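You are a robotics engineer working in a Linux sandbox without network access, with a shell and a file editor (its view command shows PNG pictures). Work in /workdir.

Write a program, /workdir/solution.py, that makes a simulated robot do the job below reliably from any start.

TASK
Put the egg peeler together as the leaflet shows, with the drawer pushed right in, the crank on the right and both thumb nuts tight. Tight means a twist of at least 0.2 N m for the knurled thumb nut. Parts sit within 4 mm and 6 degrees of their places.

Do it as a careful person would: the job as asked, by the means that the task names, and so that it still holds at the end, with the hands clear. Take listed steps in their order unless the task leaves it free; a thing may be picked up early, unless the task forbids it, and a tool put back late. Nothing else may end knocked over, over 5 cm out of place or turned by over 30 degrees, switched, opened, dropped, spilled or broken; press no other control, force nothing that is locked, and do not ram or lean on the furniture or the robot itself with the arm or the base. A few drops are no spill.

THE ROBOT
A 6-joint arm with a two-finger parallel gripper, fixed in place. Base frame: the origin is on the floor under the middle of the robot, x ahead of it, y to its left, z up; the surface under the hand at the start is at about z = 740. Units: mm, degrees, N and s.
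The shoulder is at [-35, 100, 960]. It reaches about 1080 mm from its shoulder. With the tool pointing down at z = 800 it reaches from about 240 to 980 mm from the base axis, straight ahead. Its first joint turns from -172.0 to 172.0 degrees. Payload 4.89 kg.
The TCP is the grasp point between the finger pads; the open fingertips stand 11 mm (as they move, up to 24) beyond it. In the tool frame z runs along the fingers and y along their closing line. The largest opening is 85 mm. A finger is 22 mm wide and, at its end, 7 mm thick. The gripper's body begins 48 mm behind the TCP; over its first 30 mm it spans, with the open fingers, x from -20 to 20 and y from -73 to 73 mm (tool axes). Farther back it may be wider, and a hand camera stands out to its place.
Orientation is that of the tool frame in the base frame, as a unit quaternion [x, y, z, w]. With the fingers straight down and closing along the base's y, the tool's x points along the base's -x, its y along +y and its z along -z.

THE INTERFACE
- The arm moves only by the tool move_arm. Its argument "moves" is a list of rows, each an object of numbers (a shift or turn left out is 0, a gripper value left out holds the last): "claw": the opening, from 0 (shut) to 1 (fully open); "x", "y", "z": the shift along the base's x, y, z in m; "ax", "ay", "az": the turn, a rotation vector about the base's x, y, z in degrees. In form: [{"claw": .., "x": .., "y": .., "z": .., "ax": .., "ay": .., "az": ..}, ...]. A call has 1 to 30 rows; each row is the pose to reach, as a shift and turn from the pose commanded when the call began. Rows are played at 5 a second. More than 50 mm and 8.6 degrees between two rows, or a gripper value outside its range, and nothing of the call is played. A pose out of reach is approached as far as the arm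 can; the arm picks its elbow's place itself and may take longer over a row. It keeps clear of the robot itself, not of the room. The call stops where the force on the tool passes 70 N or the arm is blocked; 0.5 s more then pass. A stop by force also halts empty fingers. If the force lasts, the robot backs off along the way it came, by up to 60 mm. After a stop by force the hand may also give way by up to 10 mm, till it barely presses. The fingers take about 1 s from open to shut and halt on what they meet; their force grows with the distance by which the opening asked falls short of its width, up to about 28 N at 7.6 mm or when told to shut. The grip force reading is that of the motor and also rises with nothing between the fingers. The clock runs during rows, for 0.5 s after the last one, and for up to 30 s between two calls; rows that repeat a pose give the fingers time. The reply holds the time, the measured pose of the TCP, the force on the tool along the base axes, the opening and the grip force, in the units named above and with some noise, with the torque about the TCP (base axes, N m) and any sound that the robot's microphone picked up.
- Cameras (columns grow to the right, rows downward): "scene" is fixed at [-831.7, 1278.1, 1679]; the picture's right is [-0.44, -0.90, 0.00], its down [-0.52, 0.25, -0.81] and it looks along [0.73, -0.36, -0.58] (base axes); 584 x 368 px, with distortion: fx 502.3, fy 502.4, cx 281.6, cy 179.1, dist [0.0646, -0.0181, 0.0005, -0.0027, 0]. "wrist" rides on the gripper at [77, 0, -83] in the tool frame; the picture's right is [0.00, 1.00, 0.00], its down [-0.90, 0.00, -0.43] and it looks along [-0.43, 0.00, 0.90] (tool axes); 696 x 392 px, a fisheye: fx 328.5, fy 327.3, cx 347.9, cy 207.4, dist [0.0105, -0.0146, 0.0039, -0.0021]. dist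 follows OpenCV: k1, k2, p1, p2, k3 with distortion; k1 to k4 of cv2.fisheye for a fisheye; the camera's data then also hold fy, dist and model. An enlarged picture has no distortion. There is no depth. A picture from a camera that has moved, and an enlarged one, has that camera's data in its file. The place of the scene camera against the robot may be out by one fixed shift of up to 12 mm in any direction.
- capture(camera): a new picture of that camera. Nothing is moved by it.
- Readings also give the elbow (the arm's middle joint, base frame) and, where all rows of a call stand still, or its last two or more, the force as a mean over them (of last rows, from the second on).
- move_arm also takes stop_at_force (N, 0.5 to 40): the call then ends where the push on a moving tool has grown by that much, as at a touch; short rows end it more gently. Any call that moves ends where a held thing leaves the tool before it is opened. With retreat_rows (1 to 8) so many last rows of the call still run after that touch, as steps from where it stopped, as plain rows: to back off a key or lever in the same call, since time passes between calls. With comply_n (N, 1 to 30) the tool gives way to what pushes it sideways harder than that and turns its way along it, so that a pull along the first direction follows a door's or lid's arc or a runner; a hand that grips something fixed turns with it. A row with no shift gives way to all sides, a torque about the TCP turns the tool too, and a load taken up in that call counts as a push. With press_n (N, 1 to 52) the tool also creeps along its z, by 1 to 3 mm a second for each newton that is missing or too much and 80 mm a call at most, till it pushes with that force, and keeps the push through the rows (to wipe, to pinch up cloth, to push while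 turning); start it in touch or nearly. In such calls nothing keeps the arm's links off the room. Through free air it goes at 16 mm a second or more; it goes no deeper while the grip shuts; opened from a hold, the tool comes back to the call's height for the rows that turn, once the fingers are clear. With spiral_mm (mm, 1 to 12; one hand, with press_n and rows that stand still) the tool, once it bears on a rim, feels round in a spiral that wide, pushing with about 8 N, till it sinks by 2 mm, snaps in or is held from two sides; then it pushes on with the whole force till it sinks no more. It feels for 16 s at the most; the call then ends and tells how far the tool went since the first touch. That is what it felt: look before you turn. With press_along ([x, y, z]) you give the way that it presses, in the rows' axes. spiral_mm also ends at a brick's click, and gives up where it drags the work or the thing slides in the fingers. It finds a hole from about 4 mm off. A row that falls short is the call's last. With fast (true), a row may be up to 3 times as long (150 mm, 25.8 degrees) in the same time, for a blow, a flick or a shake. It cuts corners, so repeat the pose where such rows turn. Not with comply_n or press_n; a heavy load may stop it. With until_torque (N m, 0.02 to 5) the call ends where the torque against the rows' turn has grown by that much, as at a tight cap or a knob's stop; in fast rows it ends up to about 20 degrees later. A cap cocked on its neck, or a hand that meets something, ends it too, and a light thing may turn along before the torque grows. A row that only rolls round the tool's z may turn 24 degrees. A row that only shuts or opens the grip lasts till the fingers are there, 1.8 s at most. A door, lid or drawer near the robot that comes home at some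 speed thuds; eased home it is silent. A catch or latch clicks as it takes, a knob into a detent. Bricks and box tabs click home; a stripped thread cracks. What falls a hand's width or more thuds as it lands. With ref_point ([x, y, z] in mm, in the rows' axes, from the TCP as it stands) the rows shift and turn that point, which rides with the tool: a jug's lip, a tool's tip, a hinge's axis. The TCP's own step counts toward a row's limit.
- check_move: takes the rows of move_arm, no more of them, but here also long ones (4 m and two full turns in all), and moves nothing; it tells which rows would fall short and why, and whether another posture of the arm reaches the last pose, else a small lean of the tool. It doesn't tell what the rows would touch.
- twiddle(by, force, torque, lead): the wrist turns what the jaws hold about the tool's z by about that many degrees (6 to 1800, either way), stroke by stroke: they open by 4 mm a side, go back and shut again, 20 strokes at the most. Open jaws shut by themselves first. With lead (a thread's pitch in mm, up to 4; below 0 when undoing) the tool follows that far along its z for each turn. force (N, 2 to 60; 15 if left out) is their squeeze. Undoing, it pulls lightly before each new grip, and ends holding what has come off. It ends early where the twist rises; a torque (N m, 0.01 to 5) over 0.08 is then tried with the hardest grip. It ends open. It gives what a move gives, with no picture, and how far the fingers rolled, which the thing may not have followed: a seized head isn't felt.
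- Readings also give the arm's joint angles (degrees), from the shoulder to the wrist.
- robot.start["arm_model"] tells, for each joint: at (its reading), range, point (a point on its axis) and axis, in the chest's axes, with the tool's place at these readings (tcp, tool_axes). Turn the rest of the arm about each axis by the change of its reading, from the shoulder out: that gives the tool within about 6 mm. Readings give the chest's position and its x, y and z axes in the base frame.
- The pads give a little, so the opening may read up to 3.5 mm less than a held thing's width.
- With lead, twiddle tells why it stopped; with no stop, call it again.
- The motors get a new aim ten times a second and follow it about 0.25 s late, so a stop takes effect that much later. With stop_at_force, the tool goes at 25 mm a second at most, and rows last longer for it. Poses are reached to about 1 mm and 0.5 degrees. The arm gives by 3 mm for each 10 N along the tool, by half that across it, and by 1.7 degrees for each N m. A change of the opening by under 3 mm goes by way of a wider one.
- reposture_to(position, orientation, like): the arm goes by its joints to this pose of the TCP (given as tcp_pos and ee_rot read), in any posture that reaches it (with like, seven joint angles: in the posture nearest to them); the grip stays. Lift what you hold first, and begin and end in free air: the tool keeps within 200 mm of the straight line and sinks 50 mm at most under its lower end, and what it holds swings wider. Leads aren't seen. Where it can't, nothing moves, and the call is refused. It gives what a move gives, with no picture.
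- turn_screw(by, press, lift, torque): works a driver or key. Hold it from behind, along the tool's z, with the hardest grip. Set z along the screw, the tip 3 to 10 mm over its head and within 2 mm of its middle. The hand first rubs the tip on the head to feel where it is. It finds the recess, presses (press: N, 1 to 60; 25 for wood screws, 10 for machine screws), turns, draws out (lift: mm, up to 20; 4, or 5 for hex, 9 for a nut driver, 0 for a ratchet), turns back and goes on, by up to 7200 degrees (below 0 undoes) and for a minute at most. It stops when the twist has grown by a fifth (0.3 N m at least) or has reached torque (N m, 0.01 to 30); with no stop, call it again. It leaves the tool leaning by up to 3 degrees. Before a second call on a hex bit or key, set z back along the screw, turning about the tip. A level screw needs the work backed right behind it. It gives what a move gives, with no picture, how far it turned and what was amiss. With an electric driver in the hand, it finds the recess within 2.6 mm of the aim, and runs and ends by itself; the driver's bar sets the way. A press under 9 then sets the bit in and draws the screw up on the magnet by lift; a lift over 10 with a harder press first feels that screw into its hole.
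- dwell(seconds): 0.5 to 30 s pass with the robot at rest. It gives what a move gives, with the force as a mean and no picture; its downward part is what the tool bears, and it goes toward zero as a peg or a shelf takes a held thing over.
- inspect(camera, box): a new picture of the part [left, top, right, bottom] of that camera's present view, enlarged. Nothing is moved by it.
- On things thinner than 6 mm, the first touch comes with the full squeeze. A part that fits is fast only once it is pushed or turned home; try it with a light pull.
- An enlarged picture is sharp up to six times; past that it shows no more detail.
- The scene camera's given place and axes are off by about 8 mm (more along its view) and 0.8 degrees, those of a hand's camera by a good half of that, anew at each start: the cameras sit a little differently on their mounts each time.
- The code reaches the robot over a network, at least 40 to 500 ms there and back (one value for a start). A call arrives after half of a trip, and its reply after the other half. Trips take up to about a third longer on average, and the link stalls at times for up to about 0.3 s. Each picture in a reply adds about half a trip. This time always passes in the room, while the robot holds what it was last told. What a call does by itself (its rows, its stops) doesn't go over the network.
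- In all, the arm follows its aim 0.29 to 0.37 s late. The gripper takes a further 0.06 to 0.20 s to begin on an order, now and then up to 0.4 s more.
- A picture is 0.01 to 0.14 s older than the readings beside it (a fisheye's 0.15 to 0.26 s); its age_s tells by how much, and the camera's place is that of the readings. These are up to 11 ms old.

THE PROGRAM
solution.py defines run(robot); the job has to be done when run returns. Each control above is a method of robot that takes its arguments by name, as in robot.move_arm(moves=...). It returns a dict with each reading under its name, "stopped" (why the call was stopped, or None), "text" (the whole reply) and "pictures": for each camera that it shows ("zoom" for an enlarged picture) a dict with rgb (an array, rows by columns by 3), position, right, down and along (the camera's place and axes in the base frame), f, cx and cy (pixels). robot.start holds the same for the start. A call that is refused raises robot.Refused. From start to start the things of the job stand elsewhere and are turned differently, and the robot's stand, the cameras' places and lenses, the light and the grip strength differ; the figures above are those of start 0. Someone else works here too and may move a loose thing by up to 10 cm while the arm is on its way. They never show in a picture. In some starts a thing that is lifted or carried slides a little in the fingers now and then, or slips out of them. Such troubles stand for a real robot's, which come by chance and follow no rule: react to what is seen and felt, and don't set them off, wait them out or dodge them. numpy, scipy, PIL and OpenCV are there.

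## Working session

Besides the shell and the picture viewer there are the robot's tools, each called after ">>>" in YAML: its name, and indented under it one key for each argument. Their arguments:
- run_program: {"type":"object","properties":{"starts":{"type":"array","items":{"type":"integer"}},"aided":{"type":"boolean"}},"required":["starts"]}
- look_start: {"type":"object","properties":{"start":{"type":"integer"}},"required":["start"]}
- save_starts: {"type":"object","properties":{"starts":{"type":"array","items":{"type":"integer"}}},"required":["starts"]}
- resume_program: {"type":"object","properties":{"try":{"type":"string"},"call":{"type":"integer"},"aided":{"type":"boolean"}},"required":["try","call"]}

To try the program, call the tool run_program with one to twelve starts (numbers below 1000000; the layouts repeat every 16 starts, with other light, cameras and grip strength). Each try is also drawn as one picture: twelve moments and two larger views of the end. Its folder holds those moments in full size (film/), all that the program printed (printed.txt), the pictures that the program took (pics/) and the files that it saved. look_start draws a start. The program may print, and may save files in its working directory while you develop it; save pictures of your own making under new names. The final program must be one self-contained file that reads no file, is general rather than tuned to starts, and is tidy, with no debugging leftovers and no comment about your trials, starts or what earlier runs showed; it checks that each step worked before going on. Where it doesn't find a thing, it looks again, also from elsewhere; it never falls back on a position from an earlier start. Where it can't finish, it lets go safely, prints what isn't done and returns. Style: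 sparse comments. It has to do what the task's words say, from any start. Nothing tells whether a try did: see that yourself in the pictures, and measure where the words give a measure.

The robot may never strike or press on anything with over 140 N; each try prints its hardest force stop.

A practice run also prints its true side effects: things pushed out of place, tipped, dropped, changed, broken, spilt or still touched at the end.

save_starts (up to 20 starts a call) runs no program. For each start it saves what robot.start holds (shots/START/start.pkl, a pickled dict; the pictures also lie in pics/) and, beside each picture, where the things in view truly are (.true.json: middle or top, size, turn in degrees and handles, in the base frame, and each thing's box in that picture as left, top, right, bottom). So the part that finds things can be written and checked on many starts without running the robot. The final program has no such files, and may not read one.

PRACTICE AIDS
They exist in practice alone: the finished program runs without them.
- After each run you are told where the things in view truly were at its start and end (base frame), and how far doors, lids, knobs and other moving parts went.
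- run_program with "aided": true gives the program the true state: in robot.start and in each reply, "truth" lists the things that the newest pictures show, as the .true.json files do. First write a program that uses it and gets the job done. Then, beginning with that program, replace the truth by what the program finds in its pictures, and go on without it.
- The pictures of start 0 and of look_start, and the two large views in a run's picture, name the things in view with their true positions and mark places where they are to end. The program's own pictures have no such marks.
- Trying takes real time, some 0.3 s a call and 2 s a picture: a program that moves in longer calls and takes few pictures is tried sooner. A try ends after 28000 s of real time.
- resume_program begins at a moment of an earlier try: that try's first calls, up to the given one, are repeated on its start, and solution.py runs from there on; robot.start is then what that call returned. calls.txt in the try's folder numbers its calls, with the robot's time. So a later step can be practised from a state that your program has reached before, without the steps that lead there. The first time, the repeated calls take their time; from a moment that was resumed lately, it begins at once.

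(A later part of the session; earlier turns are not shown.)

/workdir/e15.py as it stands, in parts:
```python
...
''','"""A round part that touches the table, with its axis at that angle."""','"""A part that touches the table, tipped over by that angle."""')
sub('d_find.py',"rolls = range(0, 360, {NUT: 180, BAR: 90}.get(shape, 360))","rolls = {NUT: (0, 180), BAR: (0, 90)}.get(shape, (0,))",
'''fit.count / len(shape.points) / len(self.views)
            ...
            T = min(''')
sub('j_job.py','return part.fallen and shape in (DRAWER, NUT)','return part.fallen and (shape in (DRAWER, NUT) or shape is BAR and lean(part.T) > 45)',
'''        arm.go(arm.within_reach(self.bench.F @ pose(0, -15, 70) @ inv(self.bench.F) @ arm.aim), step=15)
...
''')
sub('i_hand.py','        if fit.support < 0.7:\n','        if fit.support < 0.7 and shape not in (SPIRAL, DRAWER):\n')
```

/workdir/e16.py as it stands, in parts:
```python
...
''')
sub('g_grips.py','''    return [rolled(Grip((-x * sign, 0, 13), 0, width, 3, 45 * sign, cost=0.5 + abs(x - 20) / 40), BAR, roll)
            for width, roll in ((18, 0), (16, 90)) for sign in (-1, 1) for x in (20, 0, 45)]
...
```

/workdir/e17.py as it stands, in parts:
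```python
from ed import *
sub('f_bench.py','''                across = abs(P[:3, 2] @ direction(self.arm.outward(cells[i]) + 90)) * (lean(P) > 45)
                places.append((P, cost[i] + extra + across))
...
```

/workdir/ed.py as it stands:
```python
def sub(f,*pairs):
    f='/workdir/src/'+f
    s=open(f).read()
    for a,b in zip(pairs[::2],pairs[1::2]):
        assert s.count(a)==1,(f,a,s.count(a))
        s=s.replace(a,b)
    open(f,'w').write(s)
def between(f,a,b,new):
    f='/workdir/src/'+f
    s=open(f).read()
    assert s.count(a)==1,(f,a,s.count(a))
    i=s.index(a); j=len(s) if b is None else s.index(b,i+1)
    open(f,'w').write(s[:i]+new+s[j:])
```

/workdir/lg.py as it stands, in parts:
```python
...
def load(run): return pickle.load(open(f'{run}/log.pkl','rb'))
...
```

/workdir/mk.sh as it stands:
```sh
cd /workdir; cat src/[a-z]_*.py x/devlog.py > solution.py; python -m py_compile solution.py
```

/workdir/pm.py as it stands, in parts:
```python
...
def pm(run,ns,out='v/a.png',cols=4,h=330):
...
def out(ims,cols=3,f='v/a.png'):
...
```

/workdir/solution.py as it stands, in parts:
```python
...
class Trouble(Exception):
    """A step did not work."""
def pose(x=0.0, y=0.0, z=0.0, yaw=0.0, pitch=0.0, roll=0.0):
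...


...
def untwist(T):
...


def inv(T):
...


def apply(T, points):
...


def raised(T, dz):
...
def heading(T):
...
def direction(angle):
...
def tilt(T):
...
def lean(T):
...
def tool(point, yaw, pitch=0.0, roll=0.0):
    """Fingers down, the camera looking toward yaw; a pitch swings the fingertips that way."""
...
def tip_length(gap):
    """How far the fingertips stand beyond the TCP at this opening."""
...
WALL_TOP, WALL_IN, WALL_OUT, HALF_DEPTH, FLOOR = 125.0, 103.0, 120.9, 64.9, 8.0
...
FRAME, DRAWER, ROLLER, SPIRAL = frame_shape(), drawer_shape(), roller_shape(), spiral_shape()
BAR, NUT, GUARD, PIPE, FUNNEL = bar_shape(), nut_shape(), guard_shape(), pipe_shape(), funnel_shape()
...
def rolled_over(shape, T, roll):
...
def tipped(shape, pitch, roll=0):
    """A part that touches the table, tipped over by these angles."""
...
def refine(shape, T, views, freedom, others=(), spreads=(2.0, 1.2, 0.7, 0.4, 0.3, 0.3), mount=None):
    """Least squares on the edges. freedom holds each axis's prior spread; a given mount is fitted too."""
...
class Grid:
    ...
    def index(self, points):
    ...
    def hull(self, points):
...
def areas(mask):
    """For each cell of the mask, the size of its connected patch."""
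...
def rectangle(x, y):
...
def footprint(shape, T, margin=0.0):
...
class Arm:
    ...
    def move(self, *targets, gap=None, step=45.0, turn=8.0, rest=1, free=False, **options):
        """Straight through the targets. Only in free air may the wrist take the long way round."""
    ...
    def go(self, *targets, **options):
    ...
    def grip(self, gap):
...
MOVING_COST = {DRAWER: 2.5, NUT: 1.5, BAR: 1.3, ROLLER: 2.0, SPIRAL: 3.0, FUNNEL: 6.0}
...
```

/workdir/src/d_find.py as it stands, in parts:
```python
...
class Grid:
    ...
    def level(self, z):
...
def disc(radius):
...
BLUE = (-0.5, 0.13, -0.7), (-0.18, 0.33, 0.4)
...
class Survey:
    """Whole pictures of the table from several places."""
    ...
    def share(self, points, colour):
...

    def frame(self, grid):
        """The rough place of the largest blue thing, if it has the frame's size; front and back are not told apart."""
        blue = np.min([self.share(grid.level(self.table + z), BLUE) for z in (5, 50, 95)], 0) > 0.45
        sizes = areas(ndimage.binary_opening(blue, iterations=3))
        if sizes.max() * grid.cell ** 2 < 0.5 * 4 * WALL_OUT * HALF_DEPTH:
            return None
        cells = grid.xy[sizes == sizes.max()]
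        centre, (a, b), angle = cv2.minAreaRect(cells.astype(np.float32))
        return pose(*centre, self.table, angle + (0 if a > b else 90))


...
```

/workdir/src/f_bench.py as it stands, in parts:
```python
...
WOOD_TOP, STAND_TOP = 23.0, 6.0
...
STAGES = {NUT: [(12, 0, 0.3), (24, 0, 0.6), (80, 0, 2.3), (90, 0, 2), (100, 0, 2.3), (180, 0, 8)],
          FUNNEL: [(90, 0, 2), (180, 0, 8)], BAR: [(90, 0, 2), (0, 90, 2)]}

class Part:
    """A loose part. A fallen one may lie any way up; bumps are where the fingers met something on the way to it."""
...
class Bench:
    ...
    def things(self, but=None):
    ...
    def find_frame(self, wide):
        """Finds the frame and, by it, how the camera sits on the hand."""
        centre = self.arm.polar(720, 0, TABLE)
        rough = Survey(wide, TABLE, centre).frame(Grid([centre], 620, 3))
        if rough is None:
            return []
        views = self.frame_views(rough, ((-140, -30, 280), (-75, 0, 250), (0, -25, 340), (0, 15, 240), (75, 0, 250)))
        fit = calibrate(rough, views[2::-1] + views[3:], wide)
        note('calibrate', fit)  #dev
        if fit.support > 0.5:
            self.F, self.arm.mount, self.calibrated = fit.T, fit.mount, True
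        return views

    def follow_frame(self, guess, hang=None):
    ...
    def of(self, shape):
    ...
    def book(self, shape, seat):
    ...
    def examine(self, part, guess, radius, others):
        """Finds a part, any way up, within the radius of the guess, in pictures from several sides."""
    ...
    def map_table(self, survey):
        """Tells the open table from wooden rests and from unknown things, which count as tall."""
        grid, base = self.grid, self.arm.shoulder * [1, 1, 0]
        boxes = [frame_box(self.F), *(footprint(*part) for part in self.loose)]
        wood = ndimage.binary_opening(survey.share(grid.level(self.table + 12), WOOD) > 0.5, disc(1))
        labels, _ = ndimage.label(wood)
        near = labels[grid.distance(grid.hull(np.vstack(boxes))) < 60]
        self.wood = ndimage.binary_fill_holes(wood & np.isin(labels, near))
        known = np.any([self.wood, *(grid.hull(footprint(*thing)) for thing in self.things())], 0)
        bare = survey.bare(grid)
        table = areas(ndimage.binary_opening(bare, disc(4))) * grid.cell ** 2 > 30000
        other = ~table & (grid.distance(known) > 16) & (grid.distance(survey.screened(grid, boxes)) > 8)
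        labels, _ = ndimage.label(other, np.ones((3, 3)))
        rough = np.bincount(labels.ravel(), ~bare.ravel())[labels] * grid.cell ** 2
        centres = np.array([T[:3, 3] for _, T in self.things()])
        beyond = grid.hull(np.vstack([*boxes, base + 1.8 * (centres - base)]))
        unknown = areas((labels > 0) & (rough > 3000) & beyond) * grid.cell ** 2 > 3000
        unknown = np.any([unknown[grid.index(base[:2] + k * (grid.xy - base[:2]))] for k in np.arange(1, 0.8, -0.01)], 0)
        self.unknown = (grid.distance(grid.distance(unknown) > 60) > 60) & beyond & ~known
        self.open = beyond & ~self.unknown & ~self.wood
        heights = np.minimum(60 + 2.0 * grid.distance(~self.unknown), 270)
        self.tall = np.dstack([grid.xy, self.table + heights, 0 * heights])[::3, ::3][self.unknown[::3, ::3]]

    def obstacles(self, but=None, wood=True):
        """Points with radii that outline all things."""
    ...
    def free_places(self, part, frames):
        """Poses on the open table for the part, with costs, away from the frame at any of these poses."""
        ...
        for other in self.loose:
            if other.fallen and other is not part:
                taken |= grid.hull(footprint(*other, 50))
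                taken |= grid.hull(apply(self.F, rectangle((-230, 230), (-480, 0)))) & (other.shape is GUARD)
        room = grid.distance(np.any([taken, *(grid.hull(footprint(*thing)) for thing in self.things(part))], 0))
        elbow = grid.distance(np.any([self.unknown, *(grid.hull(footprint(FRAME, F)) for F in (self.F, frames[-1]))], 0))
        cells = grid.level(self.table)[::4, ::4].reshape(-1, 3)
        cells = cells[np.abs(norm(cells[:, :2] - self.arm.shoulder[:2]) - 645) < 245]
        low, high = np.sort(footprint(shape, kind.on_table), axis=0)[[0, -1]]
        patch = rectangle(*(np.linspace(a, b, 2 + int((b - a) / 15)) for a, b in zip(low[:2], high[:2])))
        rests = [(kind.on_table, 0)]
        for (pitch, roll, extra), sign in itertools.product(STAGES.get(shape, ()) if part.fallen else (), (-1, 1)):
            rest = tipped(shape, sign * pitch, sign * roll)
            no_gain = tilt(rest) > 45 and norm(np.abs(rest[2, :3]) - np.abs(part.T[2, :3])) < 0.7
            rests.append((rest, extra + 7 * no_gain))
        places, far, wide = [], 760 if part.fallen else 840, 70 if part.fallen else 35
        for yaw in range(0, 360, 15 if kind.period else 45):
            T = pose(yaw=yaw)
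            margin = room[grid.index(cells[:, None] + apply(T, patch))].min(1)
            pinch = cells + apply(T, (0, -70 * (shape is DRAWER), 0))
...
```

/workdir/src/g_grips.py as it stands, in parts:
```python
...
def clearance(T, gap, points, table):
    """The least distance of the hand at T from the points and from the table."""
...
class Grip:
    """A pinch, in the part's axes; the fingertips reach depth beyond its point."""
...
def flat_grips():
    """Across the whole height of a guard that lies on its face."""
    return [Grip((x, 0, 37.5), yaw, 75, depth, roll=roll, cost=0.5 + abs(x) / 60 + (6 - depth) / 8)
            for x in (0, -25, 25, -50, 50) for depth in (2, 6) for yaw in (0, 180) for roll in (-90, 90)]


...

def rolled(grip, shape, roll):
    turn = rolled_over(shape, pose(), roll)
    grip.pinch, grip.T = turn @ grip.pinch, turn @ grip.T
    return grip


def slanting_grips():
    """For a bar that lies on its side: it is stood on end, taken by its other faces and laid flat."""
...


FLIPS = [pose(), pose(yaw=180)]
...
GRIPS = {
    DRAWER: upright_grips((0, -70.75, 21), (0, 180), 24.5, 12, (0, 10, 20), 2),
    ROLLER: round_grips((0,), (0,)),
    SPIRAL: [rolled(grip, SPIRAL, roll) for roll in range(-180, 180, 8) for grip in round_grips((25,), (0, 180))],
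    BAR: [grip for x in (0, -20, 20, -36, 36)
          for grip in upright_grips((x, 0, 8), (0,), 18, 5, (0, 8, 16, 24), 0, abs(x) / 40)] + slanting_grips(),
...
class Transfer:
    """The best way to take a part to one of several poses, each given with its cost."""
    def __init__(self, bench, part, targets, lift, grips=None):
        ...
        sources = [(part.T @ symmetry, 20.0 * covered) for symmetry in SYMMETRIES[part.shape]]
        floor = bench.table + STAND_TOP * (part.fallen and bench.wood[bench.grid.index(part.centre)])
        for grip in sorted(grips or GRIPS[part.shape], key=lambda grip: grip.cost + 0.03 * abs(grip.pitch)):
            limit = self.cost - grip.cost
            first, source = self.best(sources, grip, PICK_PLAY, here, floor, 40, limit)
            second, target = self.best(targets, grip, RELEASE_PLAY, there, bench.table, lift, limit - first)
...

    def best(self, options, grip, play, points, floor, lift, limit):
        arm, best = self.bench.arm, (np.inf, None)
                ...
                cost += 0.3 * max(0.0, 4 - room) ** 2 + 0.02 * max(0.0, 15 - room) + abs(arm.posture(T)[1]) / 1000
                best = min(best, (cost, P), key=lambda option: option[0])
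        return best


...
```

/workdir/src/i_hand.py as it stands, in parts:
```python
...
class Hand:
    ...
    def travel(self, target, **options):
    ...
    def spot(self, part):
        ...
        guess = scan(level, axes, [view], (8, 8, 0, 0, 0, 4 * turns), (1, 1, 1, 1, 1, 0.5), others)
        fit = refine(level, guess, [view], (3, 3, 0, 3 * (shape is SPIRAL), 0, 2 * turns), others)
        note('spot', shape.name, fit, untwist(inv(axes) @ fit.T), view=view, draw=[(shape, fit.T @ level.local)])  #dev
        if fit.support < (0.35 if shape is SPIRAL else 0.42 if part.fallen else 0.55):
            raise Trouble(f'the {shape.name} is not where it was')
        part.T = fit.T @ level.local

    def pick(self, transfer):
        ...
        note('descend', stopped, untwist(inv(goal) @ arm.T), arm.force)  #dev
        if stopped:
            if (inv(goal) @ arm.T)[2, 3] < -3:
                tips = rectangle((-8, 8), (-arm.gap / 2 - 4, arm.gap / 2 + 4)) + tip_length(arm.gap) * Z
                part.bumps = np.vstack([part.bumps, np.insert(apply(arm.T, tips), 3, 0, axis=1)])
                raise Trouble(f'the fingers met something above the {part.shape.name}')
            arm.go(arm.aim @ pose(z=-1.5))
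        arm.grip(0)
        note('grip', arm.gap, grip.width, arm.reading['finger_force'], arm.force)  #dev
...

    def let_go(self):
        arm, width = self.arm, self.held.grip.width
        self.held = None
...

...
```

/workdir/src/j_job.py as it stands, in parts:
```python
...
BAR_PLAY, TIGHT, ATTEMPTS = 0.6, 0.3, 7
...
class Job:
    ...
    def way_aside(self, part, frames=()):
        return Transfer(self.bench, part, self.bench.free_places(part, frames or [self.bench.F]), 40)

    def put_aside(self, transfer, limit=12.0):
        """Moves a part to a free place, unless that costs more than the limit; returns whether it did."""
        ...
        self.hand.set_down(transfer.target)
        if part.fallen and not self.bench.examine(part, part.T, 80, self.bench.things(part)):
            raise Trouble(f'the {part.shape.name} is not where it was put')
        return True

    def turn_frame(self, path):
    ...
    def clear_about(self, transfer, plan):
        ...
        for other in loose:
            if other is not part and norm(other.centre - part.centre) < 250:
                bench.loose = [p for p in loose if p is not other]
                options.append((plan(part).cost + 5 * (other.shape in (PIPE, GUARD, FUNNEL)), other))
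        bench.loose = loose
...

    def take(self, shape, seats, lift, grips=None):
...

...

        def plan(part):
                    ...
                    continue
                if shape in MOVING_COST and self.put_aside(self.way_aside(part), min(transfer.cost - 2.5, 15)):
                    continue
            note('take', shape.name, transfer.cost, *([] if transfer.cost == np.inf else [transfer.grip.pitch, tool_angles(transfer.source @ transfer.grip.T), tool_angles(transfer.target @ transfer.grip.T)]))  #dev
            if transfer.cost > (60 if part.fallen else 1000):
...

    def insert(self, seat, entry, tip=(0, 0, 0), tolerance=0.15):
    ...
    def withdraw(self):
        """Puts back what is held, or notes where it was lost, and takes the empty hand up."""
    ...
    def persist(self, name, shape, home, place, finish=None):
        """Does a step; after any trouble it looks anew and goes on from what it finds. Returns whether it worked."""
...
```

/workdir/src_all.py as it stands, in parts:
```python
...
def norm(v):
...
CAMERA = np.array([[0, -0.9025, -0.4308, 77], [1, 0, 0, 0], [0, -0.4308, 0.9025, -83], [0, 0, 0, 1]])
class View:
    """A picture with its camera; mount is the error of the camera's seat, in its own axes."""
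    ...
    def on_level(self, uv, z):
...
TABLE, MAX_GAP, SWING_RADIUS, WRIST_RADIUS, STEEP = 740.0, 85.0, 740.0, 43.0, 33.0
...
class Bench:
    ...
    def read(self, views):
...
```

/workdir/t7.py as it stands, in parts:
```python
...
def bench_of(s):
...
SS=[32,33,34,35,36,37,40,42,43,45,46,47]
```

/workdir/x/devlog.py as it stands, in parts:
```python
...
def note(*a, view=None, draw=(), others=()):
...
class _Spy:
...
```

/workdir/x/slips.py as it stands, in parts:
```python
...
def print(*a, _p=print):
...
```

```bash
cd /workdir; python - <<'E'
from ed import *
sub('i_hand.py','''        fit = refine(level, guess, [view], (3, 3, 0, 3 * (shape is SPIRAL), 0, 2 * turns), others)
''','''        fit = refine(level, guess, [view], (3, 3, 0, 3 * (shape is SPIRAL), 0, 2 * turns), others)
''','''            raise Trouble(f'the {shape.name} is not where it was')
        part.T''','''            part.fallen = True
            raise Trouble(f'the {shape.name} is not where it was')
        part.T''','''        if stopped:
            if (inv(goal) @ arm.T)[2, 3] < -3:
                tips = rectangle((-8, 8), (-arm.gap / 2 - 4, arm.gap / 2 + 4)) + tip_length(arm.gap) * Z
                part.bumps = np.vstack([part.bumps, np.insert(apply(arm.T, tips), 3, 0, axis=1)])
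                raise''','''        tips = rectangle((-8, 8), (-arm.gap / 2 - 4, arm.gap / 2 + 4)) + tip_length(arm.gap) * Z
        part.bumps = np.vstack([part.bumps, np.insert(apply(arm.T, tips), 3, 0, axis=1)])
        if stopped:
            if (inv(goal) @ arm.T)[2, 3] < -3:
                raise''','''    def let_go(self):
''','''    def drag(self, part, shift):
        """Slides a flat part over the table under the fingertips."""
        arm, points, gap = self.arm, self.bench.obstacles(part, False), 40
        top = part.centre + (tip_length(gap) + 2) * Z
        poses = [tool(top, heading(part.T) + turn) for turn in (90, -90, 0, 180)]
        poses = [T for T in poses if all(map(arm.reaches, (raised(T, 50), shift @ T)))]
        if not poses:
            raise Trouble(f'the {part.shape.name} is out of reach')
        T = max(poses, key=lambda T: min(12, *(clearance(t, gap, points, 0) for t in (T, shift @ T))))
        self.travel(raised(T, 50), gap=gap)
        if arm.move(raised(T, 8), step=5, stop_at_force=5) or not arm.move(raised(T, -6), step=0.7, stop_at_force=5):
            raise Trouble(f'the fingers did not come to rest on the {part.shape.name}')
        note('pressed', arm.force, untwist(inv(T) @ arm.T))  #dev
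        arm.move(shift @ arm.aim, step=3, stop_at_force=14)
        note('dragged', arm.force, untwist(inv(T) @ arm.T))  #dev
        arm.go(raised(arm.aim, 50), step=15)
        part.T = shift @ part.T

    def let_go(self):
''')
sub('g_grips.py','''def rolled(grip, shape, roll):
    turn = rolled_over(shape, pose(), roll)
    grip.pinch''','''def rolled(grip, shape, roll):
    turn = rolled_over(shape, pose(), roll)
    grip.pinch''','''def slanting_grips():''','''def tube_grips():
    """Across the pipe's tube from any side, only to lay it elsewhere."""
    return [Grip((x, 0, 68.3), yaw, 7.7, depth, roll=roll, cost=abs(x) / 30 + 0.2 * (7 - depth))
            for x in (25, -25, 45, -45) for yaw in (0, 180) for depth in (7, 3) for roll in range(-180, 180, 15)]


def slanting_grips():''','''        floor = bench.table + STAND_TOP * (part.fallen and bench.wood[bench.grid.index(part.centre)])
''','''        floor = bench.table + STAND_TOP * (part.fallen and bench.wood[bench.grid.index(part.centre)])
        doubtful = bench.rests if part.fallen else None
''','''PICK_PLAY, here, floor, 40, limit)''','''PICK_PLAY, here, floor, 40, limit, doubtful)''',
'''floor, lift, limit):''','''floor, lift, limit, doubtful=None):''',
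'''                best = min(best,''','''                if doubtful is not None:
                    cost += np.clip(1 - clearance(T, grip.width + play, doubtful, 0), 0, 2) * 2.5
                best = min(best,''')
sub('f_bench.py','''BAR: [(90, 0, 2), (0, 90, 2)]}''','''BAR: [(90, 0, 2), (0, 90, 2)], PIPE: [(0, 90, 0)]}''',
'''        known = np.any([self.wood,''','''        tops = np.where(areas(self.wood) * grid.cell ** 2 > 15000, STAND_TOP, WOOD_TOP)
        self.rests = np.dstack([grid.xy, self.table + tops, 0 * tops])[self.wood][::2]
        known = np.any([self.wood,''',
'''        low, high = np.sort(footprint(shape, kind.on_table), axis=0)[[0, -1]]
        patch = rectangle(*(np.linspace(a, b, 2 + int((b - a) / 15)) for a, b in zip(low[:2], high[:2])))
        rests = [(kind.on_table, 0)]
''','''        rests = [] if shape is PIPE else [(kind.on_table, 0)]
''','''            rests.append((rest, extra + 7 * no_gain))
''','''            rests.append((rest, extra + 7 * (no_gain and shape is not PIPE)))
        if not rests or shape is GUARD:
            return []
        low, high = np.sort(footprint(shape, rests[0][0]), axis=0)[[0, -1]]
        patch = rectangle(*(np.linspace(a, b, 2 + int((b - a) / 15)) for a, b in zip(low[:2], high[:2])))
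''')
sub('j_job.py','''        return Transfer(self.bench, part, self.bench.free_places(part, frames or [self.bench.F]), 40)
''','''        places = self.bench.free_places(part, frames or [self.bench.F])
        return Transfer(self.bench, part, places, 40, GRIPS[part.shape] + tube_grips() * (part.shape is PIPE))
''','''        if part.fallen and not self.bench.examine(part, part.T, 80, self.bench.things(part)):
            raise Trouble(f'the {part.shape.name} is not where it was put')
        return True
''','''        if part.fallen:
            self.check_on(part)
        return True

    def check_on(self, part):
        if not self.bench.examine(part, part.T, 80, self.bench.things(part)):
            raise Trouble(f'the {part.shape.name} is not where it was put')

    def slide_out(self, transfer, plan):
        """Drags a flat part away from what it lies against, if that helps; returns whether it did."""
        bench, grid, part = self.bench, self.bench.grid, transfer.part
        (shape, start), options = part, []
        taken = np.any([bench.wood, *(grid.hull(footprint(*thing)) for thing in bench.things(part))], 0)
        for reach, angle in itertools.product((22, 70, 130), range(0, 360, 30)):
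            shift = pose(*reach * direction(heading(start) + angle))
            swept = grid.hull(np.vstack([footprint(shape, start), footprint(shape, shift @ start)]))
            if not (swept & ~grid.hull(footprint(shape, start, 6)) & (taken | ~bench.open & (reach > 25))).any():
                part.T = shift @ start
                options.append((plan(part).cost + reach / 100, shift))
        part.T = start
        cost, shift = min(options, key=lambda option: option[0], default=(np.inf, None))
        note('slide', transfer.cost, cost, len(options), shift is None or shift[:3, 3])  #dev
        if cost >= transfer.cost - 2:
            return False
        self.hand.drag(part, shift)
        self.check_on(part)
        return True
''','''                if shape in MOVING_COST and self.put_aside(self.way_aside(part), min(transfer.cost - 2.5, 15)):
                    continue
''','''                if shape is GUARD and lean(part.T) > 75 and self.slide_out(transfer, plan):
                    continue
                if self.put_aside(self.way_aside(part), min(transfer.cost - 2.5, 15)):
                    continue
''')
E
cat > x/res.py <<'E'


# ---- development harness: goes on from a resumed moment with one step
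def run(robot):
    spy = _Spy(robot)
    try:
        name, where, fitted = RESCFG
        job = Job(spy)
        steps = job.steps()
        step = next(s for s in steps if s[0] == name)
        for s in steps:
            if s[0] in fitted:
                job.bench.book(s[1], s[2])
        job.bench.astray.append(Part(step[1], pose(*where, 760), True))
        job.arm.go(raised(job.arm.aim, 30))
        print(job.persist(*step))
        job.withdraw()
    except Exception:
        note('CRASH', traceback.format_exc())
        print(traceback.format_exc()[-300:])
    pickle.dump(_log, open('log.pkl', 'wb'))
E
cat > mkr.sh <<'E'
cat src/[a-z]_*.py x/devlog.py > solution.py; sed "s/RESCFG/$1/" x/res.py >> solution.py; sed -i "s/^BAR_PLAY, TIGHT, ATTEMPTS = 0.6, 0.3, 7/BAR_PLAY, TIGHT, ATTEMPTS = 0.6, 0.3, 3/" solution.py
E
cat > t22.py <<'E'
from t7 import *
import time
rng=np.random.default_rng(int(sys.argv[1]) if len(sys.argv)>1 else 0)
for s in SS[::2]:
    b=bench_of(s); job=Job.__new__(Job); job.bench=b; job.arm=b.arm
    pipe=b.of(PIPE)[0]; b.loose=[p for p in b.loose if p.shape is FUNNEL]
    home=pose(BAR_PLAY,0,WALL_TOP)
    b.F=b.F
    for k in range(3):
        c=pipe.centre+np.r_[rng.uniform(-100,100,2),0]; c[2]=b.table
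        part=Part(PIPE,pose(*c,rng.uniform(0,360))@tipped(PIPE,0,rng.choice([90,90,180])),True); b.loose.append(part); t0=time.time()
        tg=[(b.F@home@f,0) for f in FLIPS]
        t=Transfer(b,part,tg,50); out=f'{s} tilt {tilt(part.T):.0f} direct {t.cost:.1f}'
        t=job.way_aside(part); out+=f' aside {t.cost:.1f}'
        if t.cost<99:
            out+=f' w{t.grip.width} {lean(t.source@t.grip.T):.0f}>{lean(t.target@t.grip.T):.0f}'
            part.T=t.target; out+=f' then {Transfer(b,part,tg,50).cost:.1f}'
        b.loose.remove(part); print(out,f'{time.time()-t0:.0f}s',flush=True)
E
python t22.py
```

```text
32 tilt 90 direct 25.0 aside 5.9 w7.7 0>0 then 4.5 11s
32 tilt 90 direct 19.9 aside 5.3 w7.7 0>0 then 4.5 12s
32 tilt 90 direct 25.0 aside 6.5 w7.7 0>0 then 4.2 10s
34 tilt 180 direct inf aside 11.1 w7.7 60>30 then 4.2 44s
34 tilt 90 direct 25.3 aside 6.0 w7.7 0>0 then 4.2 6s
34 tilt 90 direct 9.2 aside 4.8 w7.7 0>0 then 4.7 7s
36 tilt 90 direct 4.2 aside 2.9 w7.7 0>0 then 4.5 9s
36 tilt 90 direct 24.2 aside 22.8 w7.7 0>0 then 4.2 9s
36 tilt 180 direct inf aside 11.1 w7.7 60>30 then 4.5 91s
40 tilt 90 direct 4.2 aside 3.0 w7.7 0>0 then 4.4 6s
40 tilt 90 direct 25.0 aside 7.0 w7.7 0>0 then 4.2 8s
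40 tilt 180 direct inf aside 20.4 w7.7 45>45 then 4.2 52s
43 tilt 90 direct 25.2 aside inf 3s
43 tilt 180 direct inf aside inf 3s
43 tilt 180 direct inf aside inf 3s
46 tilt 180 direct inf aside 17.0 w7.7 60>30 then 4.1 67s
46 tilt 180 direct inf aside 16.9 w7.7 60>30 then 4.1 71s
46 tilt 90 direct 24.9 aside 6.8 w7.7 0>0 then 9.5 9s
```

```bash
cd /workdir; python - <<'E'
from ed import *
sub('g_grips.py','for x in (25, -25, 45, -45) for yaw in (0, 180) for depth in (7, 3)','for x in (25, 45) for yaw in (0, 180) for depth in (7, 3)','cost=abs(x) / 30','cost=x / 30')
sub('j_job.py','''            if other is not part and norm(other.centre - part.centre) < 250:
''','''            if other is not part and norm(other.centre - part.centre) < 250 and bench.free_places(other, [bench.F]):
''','5 * (other.shape in (PIPE, GUARD, FUNNEL))','5 * (other.shape in (PIPE, FUNNEL))')
E
sh mkr.sh "'splash guard',(598,210),['drawer','left bar']"; python lint.py | head; sed -n '440,446p' runs/020_start109/calls.txt
```

```text
unused local half in guesses
unused local rolls in seek
unused local height in screened
undefined self in top 1170
unused local covered in __init__
unused local middle in overlap
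unused local touched in search
unused local k in genexpr
unused local top in drag
unused globals ['time']
440 1769.9 s move_arm
441 1772.0 s move_arm
442 1775.9 s move_arm
443 1778.6 s move_arm
444 1778.9 s capture
445 1781.5 s move_arm
446 1781.8 s capture
```

>>> resume_program:
  try: "020_start109"
  call: 443
  aided: true

```text
start 109: the program ran to its end; ended at 1772 s after 0 calls; force stops 0; side effects: none; picture: runs/023_start109/film.png
truly, at the start (base frame, mm): egg peeler frame middle [273.0, 675.0, 817.0], turned -36.0 degrees; shell drawer middle [161.0, 514.0, 757.0], turned -45.0 degrees; rubber roller middle [78.0, 877.0, 761.0], turned 44.0 degrees; rubber roller middle [123.0, 831.0, 761.0], turned 44.0 degrees; feed spiral with crank middle [-4.0, 930.0, 752.0], turned 40.0 degrees; bearing bar middle [276.0, 383.0, 748.0], turned -95.0 degrees; bearing bar middle [366.0, 309.0, 748.0], turned -26.0 degrees; copper spray pipe middle [495.0, 321.0, 790.0], turned 48.0 degrees; water funnel middle [370.0, 494.0, 773.0], turned 97.0 degrees; splash guard middle [563.0, 259.0, 783.0], turned 48.0 degrees; knurled thumb nut middle [482.0, 623.0, 747.0], turned 165.0 degrees; knurled thumb nut middle [528.0, 596.0, 747.0], turned 128.0 degrees; roller rest middle [101.0, 854.0, 749.0], turned -46.0 degrees
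truly, at the end (base frame, mm): egg peeler frame middle [273.0, 675.0, 817.0], turned -36.0 degrees; shell drawer middle [267.0, 666.0, 765.0], turned -36.0 degrees; rubber roller middle [78.0, 877.0, 761.0], turned 44.0 degrees; rubber roller middle [123.0, 831.0, 761.0], turned 44.0 degrees; feed spiral with crank middle [464.0, 759.0, 752.0], turned 150.0 degrees; bearing bar middle [183.0, 741.0, 873.0], turned -36.0 degrees; bearing bar middle [287.0, 663.0, 793.0], turned -36.0 degrees; copper spray pipe middle [496.0, 320.0, 790.0], turned 48.0 degrees; water funnel middle [370.0, 494.0, 773.0], turned 97.0 degrees; splash guard middle [601.0, 218.0, 745.0], turned 51.0 degrees; knurled thumb nut middle [482.0, 623.0, 747.0], turned 165.0 degrees; knurled thumb nut middle [528.0, 596.0, 747.0], turned 128.0 degrees; funnel block middle [481.0, 481.0, 750.0], turned -45.0 degrees; drying stand middle [529.0, 290.0, 752.0], turned -42.0 degrees
2309, in run
    job = Job(spy)
  File "solution.py", line 1903, in __init__
    self.arm = Arm(robot)
               ~~~^^^^^^^
  File "solution.py", line 912, in __init__
    self.lens = View(robot.start['pictures']['wrist'])
                     ~~~~~~~~~~~~~~~~~~~~~~~^^^^^^^^^
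KeyError: 'wrist'
```

```bash
cd /workdir; python - <<'E'
s=open('x/res.py').read()
s=s.replace("name, where, fitted = RESCFG","""layout, name, where, fitted = RESCFG
        first = pickle.load(open(f'/workdir/shots/{layout}/start.pkl', 'rb'))
        spy.start = {**first, **robot.start, 'pictures': first['pictures']}""")
open('x/res.py','w').write(s)
E
sh mkr.sh "13,'splash guard',(598,210),['drawer','left bar']"
```

```text
(no output)
```

>>> resume_program:
  try: "020_start109"
  call: 443
  aided: true

```text
start 109: the program ran to its end; ended at 2109 s after 184 calls; force stops 0; side effects: none; picture: runs/024_start109/film.png
truly, at the start (base frame, mm): egg peeler frame middle [273.0, 675.0, 817.0], turned -36.0 degrees; shell drawer middle [161.0, 514.0, 757.0], turned -45.0 degrees; rubber roller middle [78.0, 877.0, 761.0], turned 44.0 degrees; rubber roller middle [123.0, 831.0, 761.0], turned 44.0 degrees; feed spiral with crank middle [-4.0, 930.0, 752.0], turned 40.0 degrees; bearing bar middle [276.0, 383.0, 748.0], turned -95.0 degrees; bearing bar middle [366.0, 309.0, 748.0], turned -26.0 degrees; copper spray pipe middle [495.0, 321.0, 790.0], turned 48.0 degrees; water funnel middle [370.0, 494.0, 773.0], turned 97.0 degrees; splash guard middle [563.0, 259.0, 783.0], turned 48.0 degrees; knurled thumb nut middle [482.0, 623.0, 747.0], turned 165.0 degrees; knurled thumb nut middle [528.0, 596.0, 747.0], turned 128.0 degrees; roller rest middle [101.0, 854.0, 749.0], turned -46.0 degrees
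truly, at the end (base frame, mm): egg peeler frame middle [273.0, 675.0, 817.0], turned -36.0 degrees; shell drawer middle [267.0, 666.0, 765.0], turned -36.0 degrees; rubber roller middle [78.0, 877.0, 761.0], turned 44.0 degrees; rubber roller middle [123.0, 831.0, 761.0], turned 44.0 degrees; feed spiral with crank middle [464.0, 759.0, 752.0], turned 150.0 degrees; bearing bar middle [183.0, 741.0, 873.0], turned -36.0 degrees; bearing bar middle [287.0, 663.0, 793.0], turned -36.0 degrees; copper spray pipe middle [496.0, 320.0, 790.0], turned 48.0 degrees; water funnel middle [370.0, 494.0, 773.0], turned 97.0 degrees; splash guard middle [601.0, 218.0, 745.0], turned 51.0 degrees; knurled thumb nut middle [482.0, 623.0, 747.0], turned 165.0 degrees; knurled thumb nut middle [528.0, 596.0, 747.0], turned 128.0 degrees
splash guard: the frame is not to be seen
splash guard: the frame is not to be seen
splash guard: the frame is not to be seen
False
```

```bash
cd /workdir; d=$(ls -d runs/* | tail -1); grep -v "also\|seek wide" $d/log.txt | cut -c1-170
```

```text
  61 1871.5 TROUBLE the frame is not to be seen 
 122 1983.7 TROUBLE the frame is not to be seen 
 183 2095.5 TROUBLE the frame is not to be seen 
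```

```bash
cd /workdir; ls runs/024_start109/pics | head -50 | tr '\n' ' '; python -c "
from pm import *
import glob
fs=sorted(glob.glob('runs/024_start109/pics/*wrist.png'))[-30:-20]
ns=[int(f.split('/')[-1][:3]) for f in fs]; print(ns)
out(pm('024_start109',ns,h=200),4)"
```

```text
497_wrist.json 497_wrist.png 499_wrist.json 499_wrist.png 501_wrist.json 501_wrist.png 503_wrist.json 503_wrist.png 505_wrist.json 505_wrist.png 507_wrist.json 507_wrist.png 509_wrist.json 509_wrist.png 511_wrist.json 511_wrist.png 513_wrist.json 513_wrist.png 515_wrist.json 515_wrist.png 517_wrist.json 517_wrist.png 519_wrist.json 519_wrist.png 521_wrist.json 521_wrist.png 523_wrist.json 523_wrist.png 525_wrist.json 525_wrist.png 527_wrist.json 527_wrist.png 529_wrist.json 529_wrist.png 531_wrist.json 531_wrist.png 533_wrist.json 533_wrist.png 535_wrist.json 535_wrist.png 537_wrist.json 537_wrist.png 539_wrist.json 539_wrist.png 541_wrist.json 541_wrist.png 543_wrist.json 543_wrist.png 545_wrist.json 545_wrist.png [621, 623, 625, 627, 629, 631, 633, 635, 637, 639]
```

View /workdir/v/a.png

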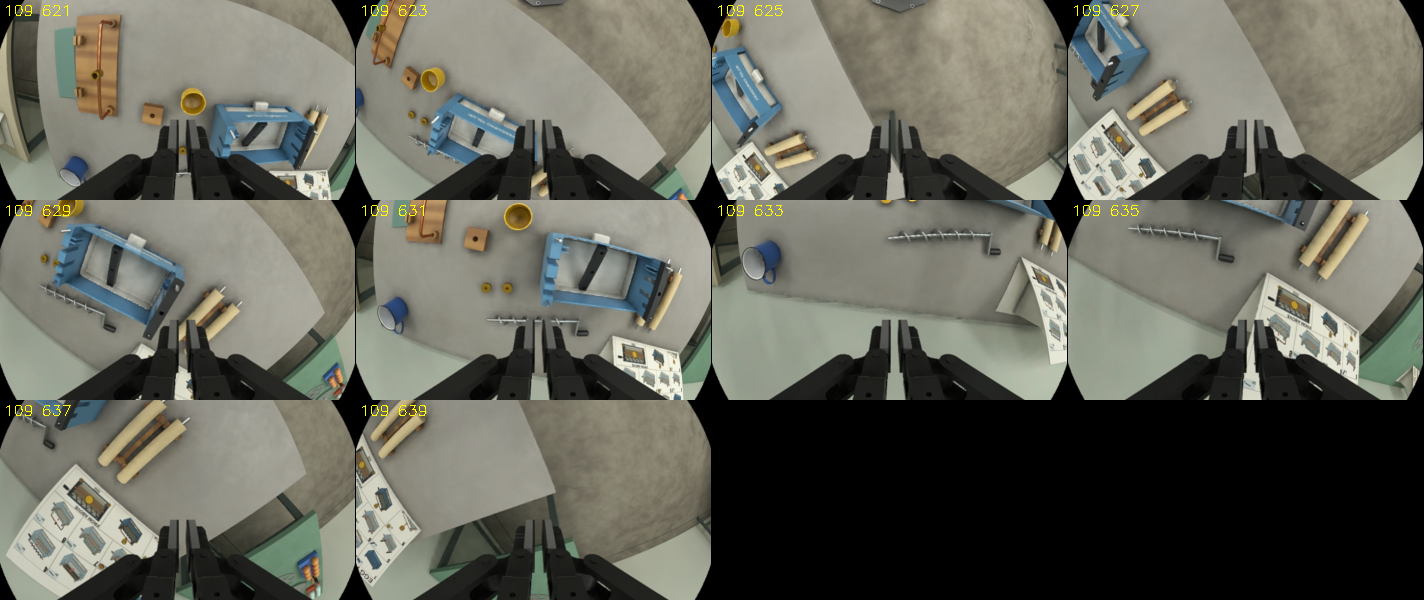

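```bash
cd /workdir; python - <<'E'
from ed import *
sub('d_find.py','''        blue = np.min([self.share(grid.level(self.table + z), BLUE) for z in (5, 50, 95)], 0) > 0.45
        sizes = areas(ndimage.binary_opening(blue, iterations=3))
''','''        blue = np.min([self.share(grid.level(self.table + z), BLUE) for z in levels], 0) > 0.45
        filled = ndimage.binary_fill_holes(ndimage.binary_closing(blue, disc(4 * (len(levels) == 1))))
        sizes = areas(ndimage.binary_opening(filled, iterations=3))
''','def frame(self, grid):','def frame(self, grid, levels=(5, 50, 95)):')
E
cat > tc4.py <<'E'
from tc import *
fs=sorted(glob.glob('runs/024_start109/pics/*wrist.json'))[-30:-20]
def view(f):
    j=json.load(open(f)); j['rgb']=cv2.imread(f[:-4]+'png')[...,::-1].copy(); v=View(j,None,6.); v.hand=v.given@inv(CAMERA); return v
def test(wide):
    centre=np.mean([v.on_level(v.centre,740) for v in wide],0)
    S=Survey(wide,TABLE,centre); g=Grid([centre],620,3)
    return [None if T is None else untwist(T)[[0,1,5]] for T in (S.frame(g),S.frame(g,(95,)))]
print(test([view(f) for f in fs]))
for run in ['020_start104','020_start105','020_start106','020_start107','020_start108','020_start109']:
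    fs=sorted(glob.glob(f'runs/{run}/pics/*wrist.json'))
    print(run,test([view(f) for f in fs[1:11]]),test([view(f) for f in fs[-10:]]))
E
python tc4.py
```

```text
[None, array([266.7 , 667.3 , 146.55])]
020_start104 [array([745.33, 419.21,  10.71]), array([738.62, 407.87,   9.46])] [None, array([696.37, 439.4 ,  98.13])]
020_start105 [array([314.25, 779.53, 121.61]), array([321.44, 751.89, 120.58])] [None, array([278.43, 732.54, 130.6 ])]
020_start106 [array([459.99, 820.76,  46.4 ]), array([456.65, 801.44,  45.  ])] [None, None]
020_start107 [array([419.63, 786.92,   4.76]), array([402.34, 762.94,   8.46])] [None, array([405.92, 717.9 , 138.81])]
020_start108 [array([288.39, 756.75, 133.67]), array([288.35, 741.68, 132.32])] [None, None]
020_start109 [array([274.1 , 671.79, 146.31]), array([267.47, 660.34, 145.68])] [None, None]
```

```bash
cd /workdir; python - <<'E'
from ed import *
sub('d_find.py','''        blue = np.min([self.share(grid.level(self.table + z), BLUE) for z in levels], 0) > 0.45
        filled = ndimage.binary_fill_holes(ndimage.binary_closing(blue, disc(4 * (len(levels) == 1))))
        sizes = areas(ndimage.binary_opening(filled, iterations=3))
''','''        blue = np.min([self.share(grid.level(self.table + z), BLUE) for z in (5, 50, 95)], 0) > 0.45
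        sizes = areas(ndimage.binary_opening(blue, iterations=3))
''','def frame(self, grid, levels=(5, 50, 95)):','def frame(self, grid):')
sub('f_bench.py','''        if rough is None:
            return []
''','''        rough = self.F if rough is None else rough
        if rough is None:
            return
''','''            self.F, self.arm.mount, self.calibrated = fit.T, fit.mount, True
        return views
''','''            self.F, self.arm.mount, self.calibrated = fit.T, fit.mount, True
''')
s=open('x/res.py').read()
s=s.replace("layout, name, where, fitted = RESCFG","layout, frame, name, where, fitted = RESCFG").replace("        steps = job.steps()","        steps = job.steps()\n        job.bench.F = pose(*frame[:2], 740, frame[2])")
open('x/res.py','w').write(s)
E
sh mkr.sh "13,(273,675,-36),'splash guard',(598,210),['drawer','left bar']"
```

```text
(no output)
```

>>> resume_program:
  try: "020_start109"
  call: 443
  aided: true

```text
start 109: the program ran to its end; ended at 2998 s after 287 calls; force stops 0; side effects: none; picture: runs/025_start109/film.png
truly, at the start (base frame, mm): egg peeler frame middle [273.0, 675.0, 817.0], turned -36.0 degrees; shell drawer middle [161.0, 514.0, 757.0], turned -45.0 degrees; rubber roller middle [78.0, 877.0, 761.0], turned 44.0 degrees; rubber roller middle [123.0, 831.0, 761.0], turned 44.0 degrees; feed spiral with crank middle [-4.0, 930.0, 752.0], turned 40.0 degrees; bearing bar middle [276.0, 383.0, 748.0], turned -95.0 degrees; bearing bar middle [366.0, 309.0, 748.0], turned -26.0 degrees; copper spray pipe middle [495.0, 321.0, 790.0], turned 48.0 degrees; water funnel middle [370.0, 494.0, 773.0], turned 97.0 degrees; splash guard middle [563.0, 259.0, 783.0], turned 48.0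 degrees; knurled thumb nut middle [482.0, 623.0, 747.0], turned 165.0 degrees; knurled thumb nut middle [528.0, 596.0, 747.0], turned 128.0 degrees; roller rest middle [101.0, 854.0, 749.0], turned -46.0 degrees
truly, at the end (base frame, mm): egg peeler frame middle [273.0, 675.0, 817.0], turned -36.0 degrees; shell drawer middle [267.0, 666.0, 765.0], turned -36.0 degrees; rubber roller middle [78.0, 877.0, 761.0], turned 44.0 degrees; rubber roller middle [123.0, 831.0, 761.0], turned 44.0 degrees; feed spiral with crank middle [464.0, 759.0, 752.0], turned 150.0 degrees; bearing bar middle [183.0, 741.0, 873.0], turned -36.0 degrees; bearing bar middle [287.0, 663.0, 793.0], turned -36.0 degrees; copper spray pipe middle [490.0, 325.0, 790.0], turned 48.0 degrees; water funnel middle [370.0, 494.0, 773.0], turned 97.0 degrees; splash guard middle [553.0, 287.0, 763.0], turned 67.0 degrees; knurled thumb nut middle [482.0, 623.0, 747.0], turned 165.0 degrees; knurled thumb nut middle [528.0, 596.0, 747.0], turned 128.0 degrees; funnel block middle [481.0, 481.0, 750.0], turned -45.0 degrees; drying stand middle [527.0, 292.0, 752.0], turned -42.0 degrees
splash guard: it slipped out of the fingers
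splash guard: the fingers missed the splash guard
splash guard: it slipped out of the fingers
False
```

```bash
cd /workdir; d=$(ls -d runs/* | tail -1); grep -v "also\|seek wide" $d/log.txt | cut -c1-170
```

```text
  32 1830.2 calibrate <0.68 n8915>
  32 1830.2 loose [('water funnel', [371.1, 494.4, 739.2, -0.0]), ('rubber roller', [123.4, 830.9, 760.5, 44.1]), ('rubber roller', [79.1, 876.3, 760.5, 44.3]), ('spray p
  41 1882.4 seek close splash guard <0.71 n850> 0.29 [601.09 217.62 744.86] [-0.78  0.62  0.08] #0
  61 1935.3 loose [('water funnel', [371.1, 494.5, 739.2, -0.0]), ('rubber roller', [123.4, 831.1, 760.5, 44.1]), ('rubber roller', [78.8, 876.9, 760.5, 44.2]), ('spray p
  69 1988.1 seek close bearing bar <0.53 n757> 0.10 [100.58 859.47 740.15] [-0.67  0.69  0.27] #4
  78 2044.0 seek close bearing bar <0.42 n782> 0.05 [469.81 741.8  766.6 ] [ 0.49  0.86 -0.15] #8
  87 2098.7 seek close bearing bar <0.38 n883> 0.04 [472.79 735.27 769.08] [0.51 0.86 0.02] #12
  96 2151.8 seek close splash guard <0.69 n850> 0.28 [601.15 217.91 744.98] [-0.78  0.62  0.08] #16
 116 2212.3 loose [('water funnel', [371.1, 494.5, 739.2, -0.0]), ('rubber roller', [123.4, 831.0, 760.5, 44.1]), ('rubber roller', [78.7, 876.7, 760.5, 44.1]), ('spray p
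 124 2264.2 seek close bearing bar <0.40 n911> 0.05 [505.26 720.15 747.98] [0.03 0.07 1.  ] #20
 133 2317.8 seek close bearing bar <0.41 n909> 0.06 [493.15 728.73 751.83] [0.48 0.84 0.24] #24
 142 2367.5 seek close bearing bar <0.46 n892> 0.09 [425.49 767.34 749.48] [0.49 0.85 0.22] #28
 151 2422.3 seek close feed spiral <0.58 n1780> 0.37 [456.44 741.9  756.31] [0.1  0.16 0.98] #32
 160 2475.7 seek close splash guard <0.69 n843> 0.28 [601.54 218.33 745.18] [ 0.78 -0.62 -0.08] #36
 160 2475.7 STEP splash guard
 160 2475.7 take splash guard 6.14 0.00 [51.46  0.17  4.46] [-36.08  -0.01  85.  ]
 162 2510.0 spot splash guard <0.78 n145> [ 0.29 -0.45 -0.   -0.   -0.   -0.07] #40
 164 2515.3 descend None [ 0.1  -0.23 -0.39 -0.   -0.05 -0.35] [-1.  -0.9 -0.8]
 165 2517.2 grip 74.70 75 34.20 [ 0.02 -0.09  0.24]
 166 2519.9 lifted 74.70 [-0.05  0.21 -0.51] [-0.01  0.    0.  ]
 167 2521.9 SOUND thud
 167 2521.9 STOPPED stopped in row 7: the held thing left the tool; the commanded pose is now the measured one
 167 2521.9 TROUBLE it slipped out of the fingers 
 194 2570.1 follow <0.84 n2013> [-0.04 -0.07 -0.   -0.    0.    0.03]
 194 2570.1 loose [('water funnel', [371.4, 493.6, 739.2, -0.0]), ('rubber roller', [78.8, 876.8, 760.5, 44.2]), ('rubber roller', [123.6, 831.2, 760.5, 44.1]), ('spray p
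 203 2622.6 seek close splash guard <0.66 n826> 0.25 [656.63 169.35 742.05] [-0.51  0.86 -0.03] #41
 211 2672.3 seek close bearing bar <0.91 n911> 0.39 [286.36 663.18 792.9 ] [-0.32 -0.42 -0.85] #45
 220 2726.5 seek close feed spiral <0.56 n1946> 0.38 [456.41 742.09 756.79] [0.1  0.17 0.98] #49
 220 2726.5 STEP splash guard
 220 2726.5 take splash guard 6.06 0.00 [30.79  0.2  -1.77] [143.95   0.01 -85.  ]
 222 2748.1 spot splash guard <0.84 n147> [-0.31 -0.39 -0.    0.    0.    0.01] #53
 224 2753.7 descend None [-0.2   0.37 -0.37  0.18  0.02  0.06] [ 0.  -0.5 -0.6]
 225 2756.9 grip 36.30 75 27.70 [-2.2   3.06 15.89]
 225 2756.9 TROUBLE the fingers missed the splash guard 
 253 2807.1 follow <0.84 n2005> [-0.04 -0.03 -0.   -0.    0.   -0.01]
 253 2807.1 loose [('water funnel', [371.3, 494.5, 739.2, -0.0]), ('rubber roller', [123.3, 830.9, 760.5, 44.3]), ('rubber roller', [78.8, 877.1, 760.5, 44.3]), ('spray p
 262 2859.5 seek close splash guard <0.74 n837> 0.29 [684.63 126.95 742.04] [-0.53  0.85 -0.01] #54
 270 2909.1 seek close bearing bar <0.92 n911> 0.39 [286.46 663.15 792.68] [-0.32 -0.42 -0.85] #58
 279 2963.3 seek close feed spiral <0.57 n1947> 0.39 [456.35 742.21 756.39] [0.1  0.17 0.98] #62
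 279 2963.3 STEP splash guard
 279 2963.3 take splash guard 6.01 0.00 [31.71 -0.02 -0.72] [143.94   0.01 -85.  ]
 281 2979.5 spot splash guard <0.83 n147> [ 0.16 -0.41 -0.   -0.   -0.   -0.04] #66
 283 2985.1 descend None [ 0.18 -0.27 -0.27  0.26 -0.1  -0.12] [ 0.  -0.9 -0.2]
 284 2987.2 grip 74.80 75 34.10 [-0.34  0.32  0.62]
 285 2989.9 lifted 74.80 [-0.05  0.1  -0.38] [0.01 0.02 0.  ]
 286 2994.0 SOUND thud
 286 2994.0 STOPPED stopped in row 17: the held thing left the tool; the commanded pose is now the measured one
 286 2994.0 TROUBLE it slipped out of the fingers 
```

```bash
cd /workdir; grep -A3 "take splash" runs/020_start108/log.txt runs/020_start104/log.txt runs/020_start106/log.txt -h | grep -v spot | cut -c1-150; grep "close splash" runs/020_start108/log.txt | cut -c1-150;  python - <<'E'
from ed import *
sub('g_grips.py','cost=0.5 + abs(x) / 60 + (6 - depth) / 8)','cost=abs(x) / 60 + (8 - depth) / 4)','for depth in (2, 6) for yaw in (0, 180) for roll in (-90, 90)]','for depth in (4.5, 8) for yaw in (0, 180) for roll in (-90, 90)]')
E
sh mk.sh
```

```text
 138  343.1 take splash guard 0.10 0 [46.81 -0.   -0.07] [135.81   0.     0.01]
 142  352.7 descend None [-0.57  0.32  0.21 -0.03 -0.11  0.13] [ 0.2 -0.5  0.2]
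 143  354.6 grip 4.00 3.60 37.90 [ 0.41 -0.32 -0.29]
--
 182  462.1 take splash guard 6.02 0.00 [47.96 -0.22 -0.74] [135.78   0.   -84.99]
 186  502.2 descend None [-1.95 -0.55 -2.3   0.09  0.16  0.32] [ 0.2 -0.4 -0.3]
 187  503.7 STOPPED stopped in row 1: the held thing left the tool; the commanded pose is now the measured one
--
 224  609.3 take splash guard 6.02 0.00 [52.33 -0.06 -0.84] [135.79   0.   -84.99]
 228  649.1 descend None [ 0.22  0.    0.44 -0.07 -0.07 -0.02] [ 0.   0.2 -0.3]
 229  651.2 grip 74.40 75 40.80 [0.01 0.05 0.28]
--
 125  296.7 take splash guard 0.08 0 [-1.05  0.   -0.01] [98.63 -0.    0.  ]
 129  305.6 descend None [-0.75  1.42  0.24 -0.35 -0.22  0.24] [-0.2 -0.3 -0.8]
 130  307.6 grip 3.80 3.60 37.60 [-0.04 -0.51 -0.06]
--
 204  550.2 take splash guard 5.62 0.00 [-22.2    6.27   1.99] [-81.38   0.    85.  ]
 208  589.2 descend None [ 0.3   0.09 -0.83  0.07 -0.01  0.18] [-0.2  0.  -0.8]
 209  591.0 grip 74.90 75 39.10 [ 0.01 -0.09  0.14]
--
 233  636.8 take splash guard 0.08 0 [45.6  -0.02 -0.07] [113.74  -0.     0.  ]
 237  646.1 descend None [-0.13 -1.29 -0.86 -0.17 -0.07  0.01] [-0.1 -0.4  0. ]
 238  647.9 grip 4.00 3.60 26.80 [-0.23  0.14 -0.04]
--
 277  754.8 take splash guard 11.42 0.00 [45.73 -0.01 19.04] [-66.28   0.    85.  ]
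 281  795.1 descend None [-0.41  1.17  0.52 -0.1  -0.    0.19] [ 0.2  0.3 -0.6]
 282  797.5 grip 74.70 75 30.20 [ 0.59 -0.57  3.44]
 182  462.1 seek close splash guard <0.67 n846> 0.25 [571.   313.01 742.32] [-0.74  0.67 -0.01] #17
 224  609.3 seek close splash guard <0.68 n854> 0.27 [573.01 315.95 742.55] [ 0.79 -0.61  0.01] #22
```

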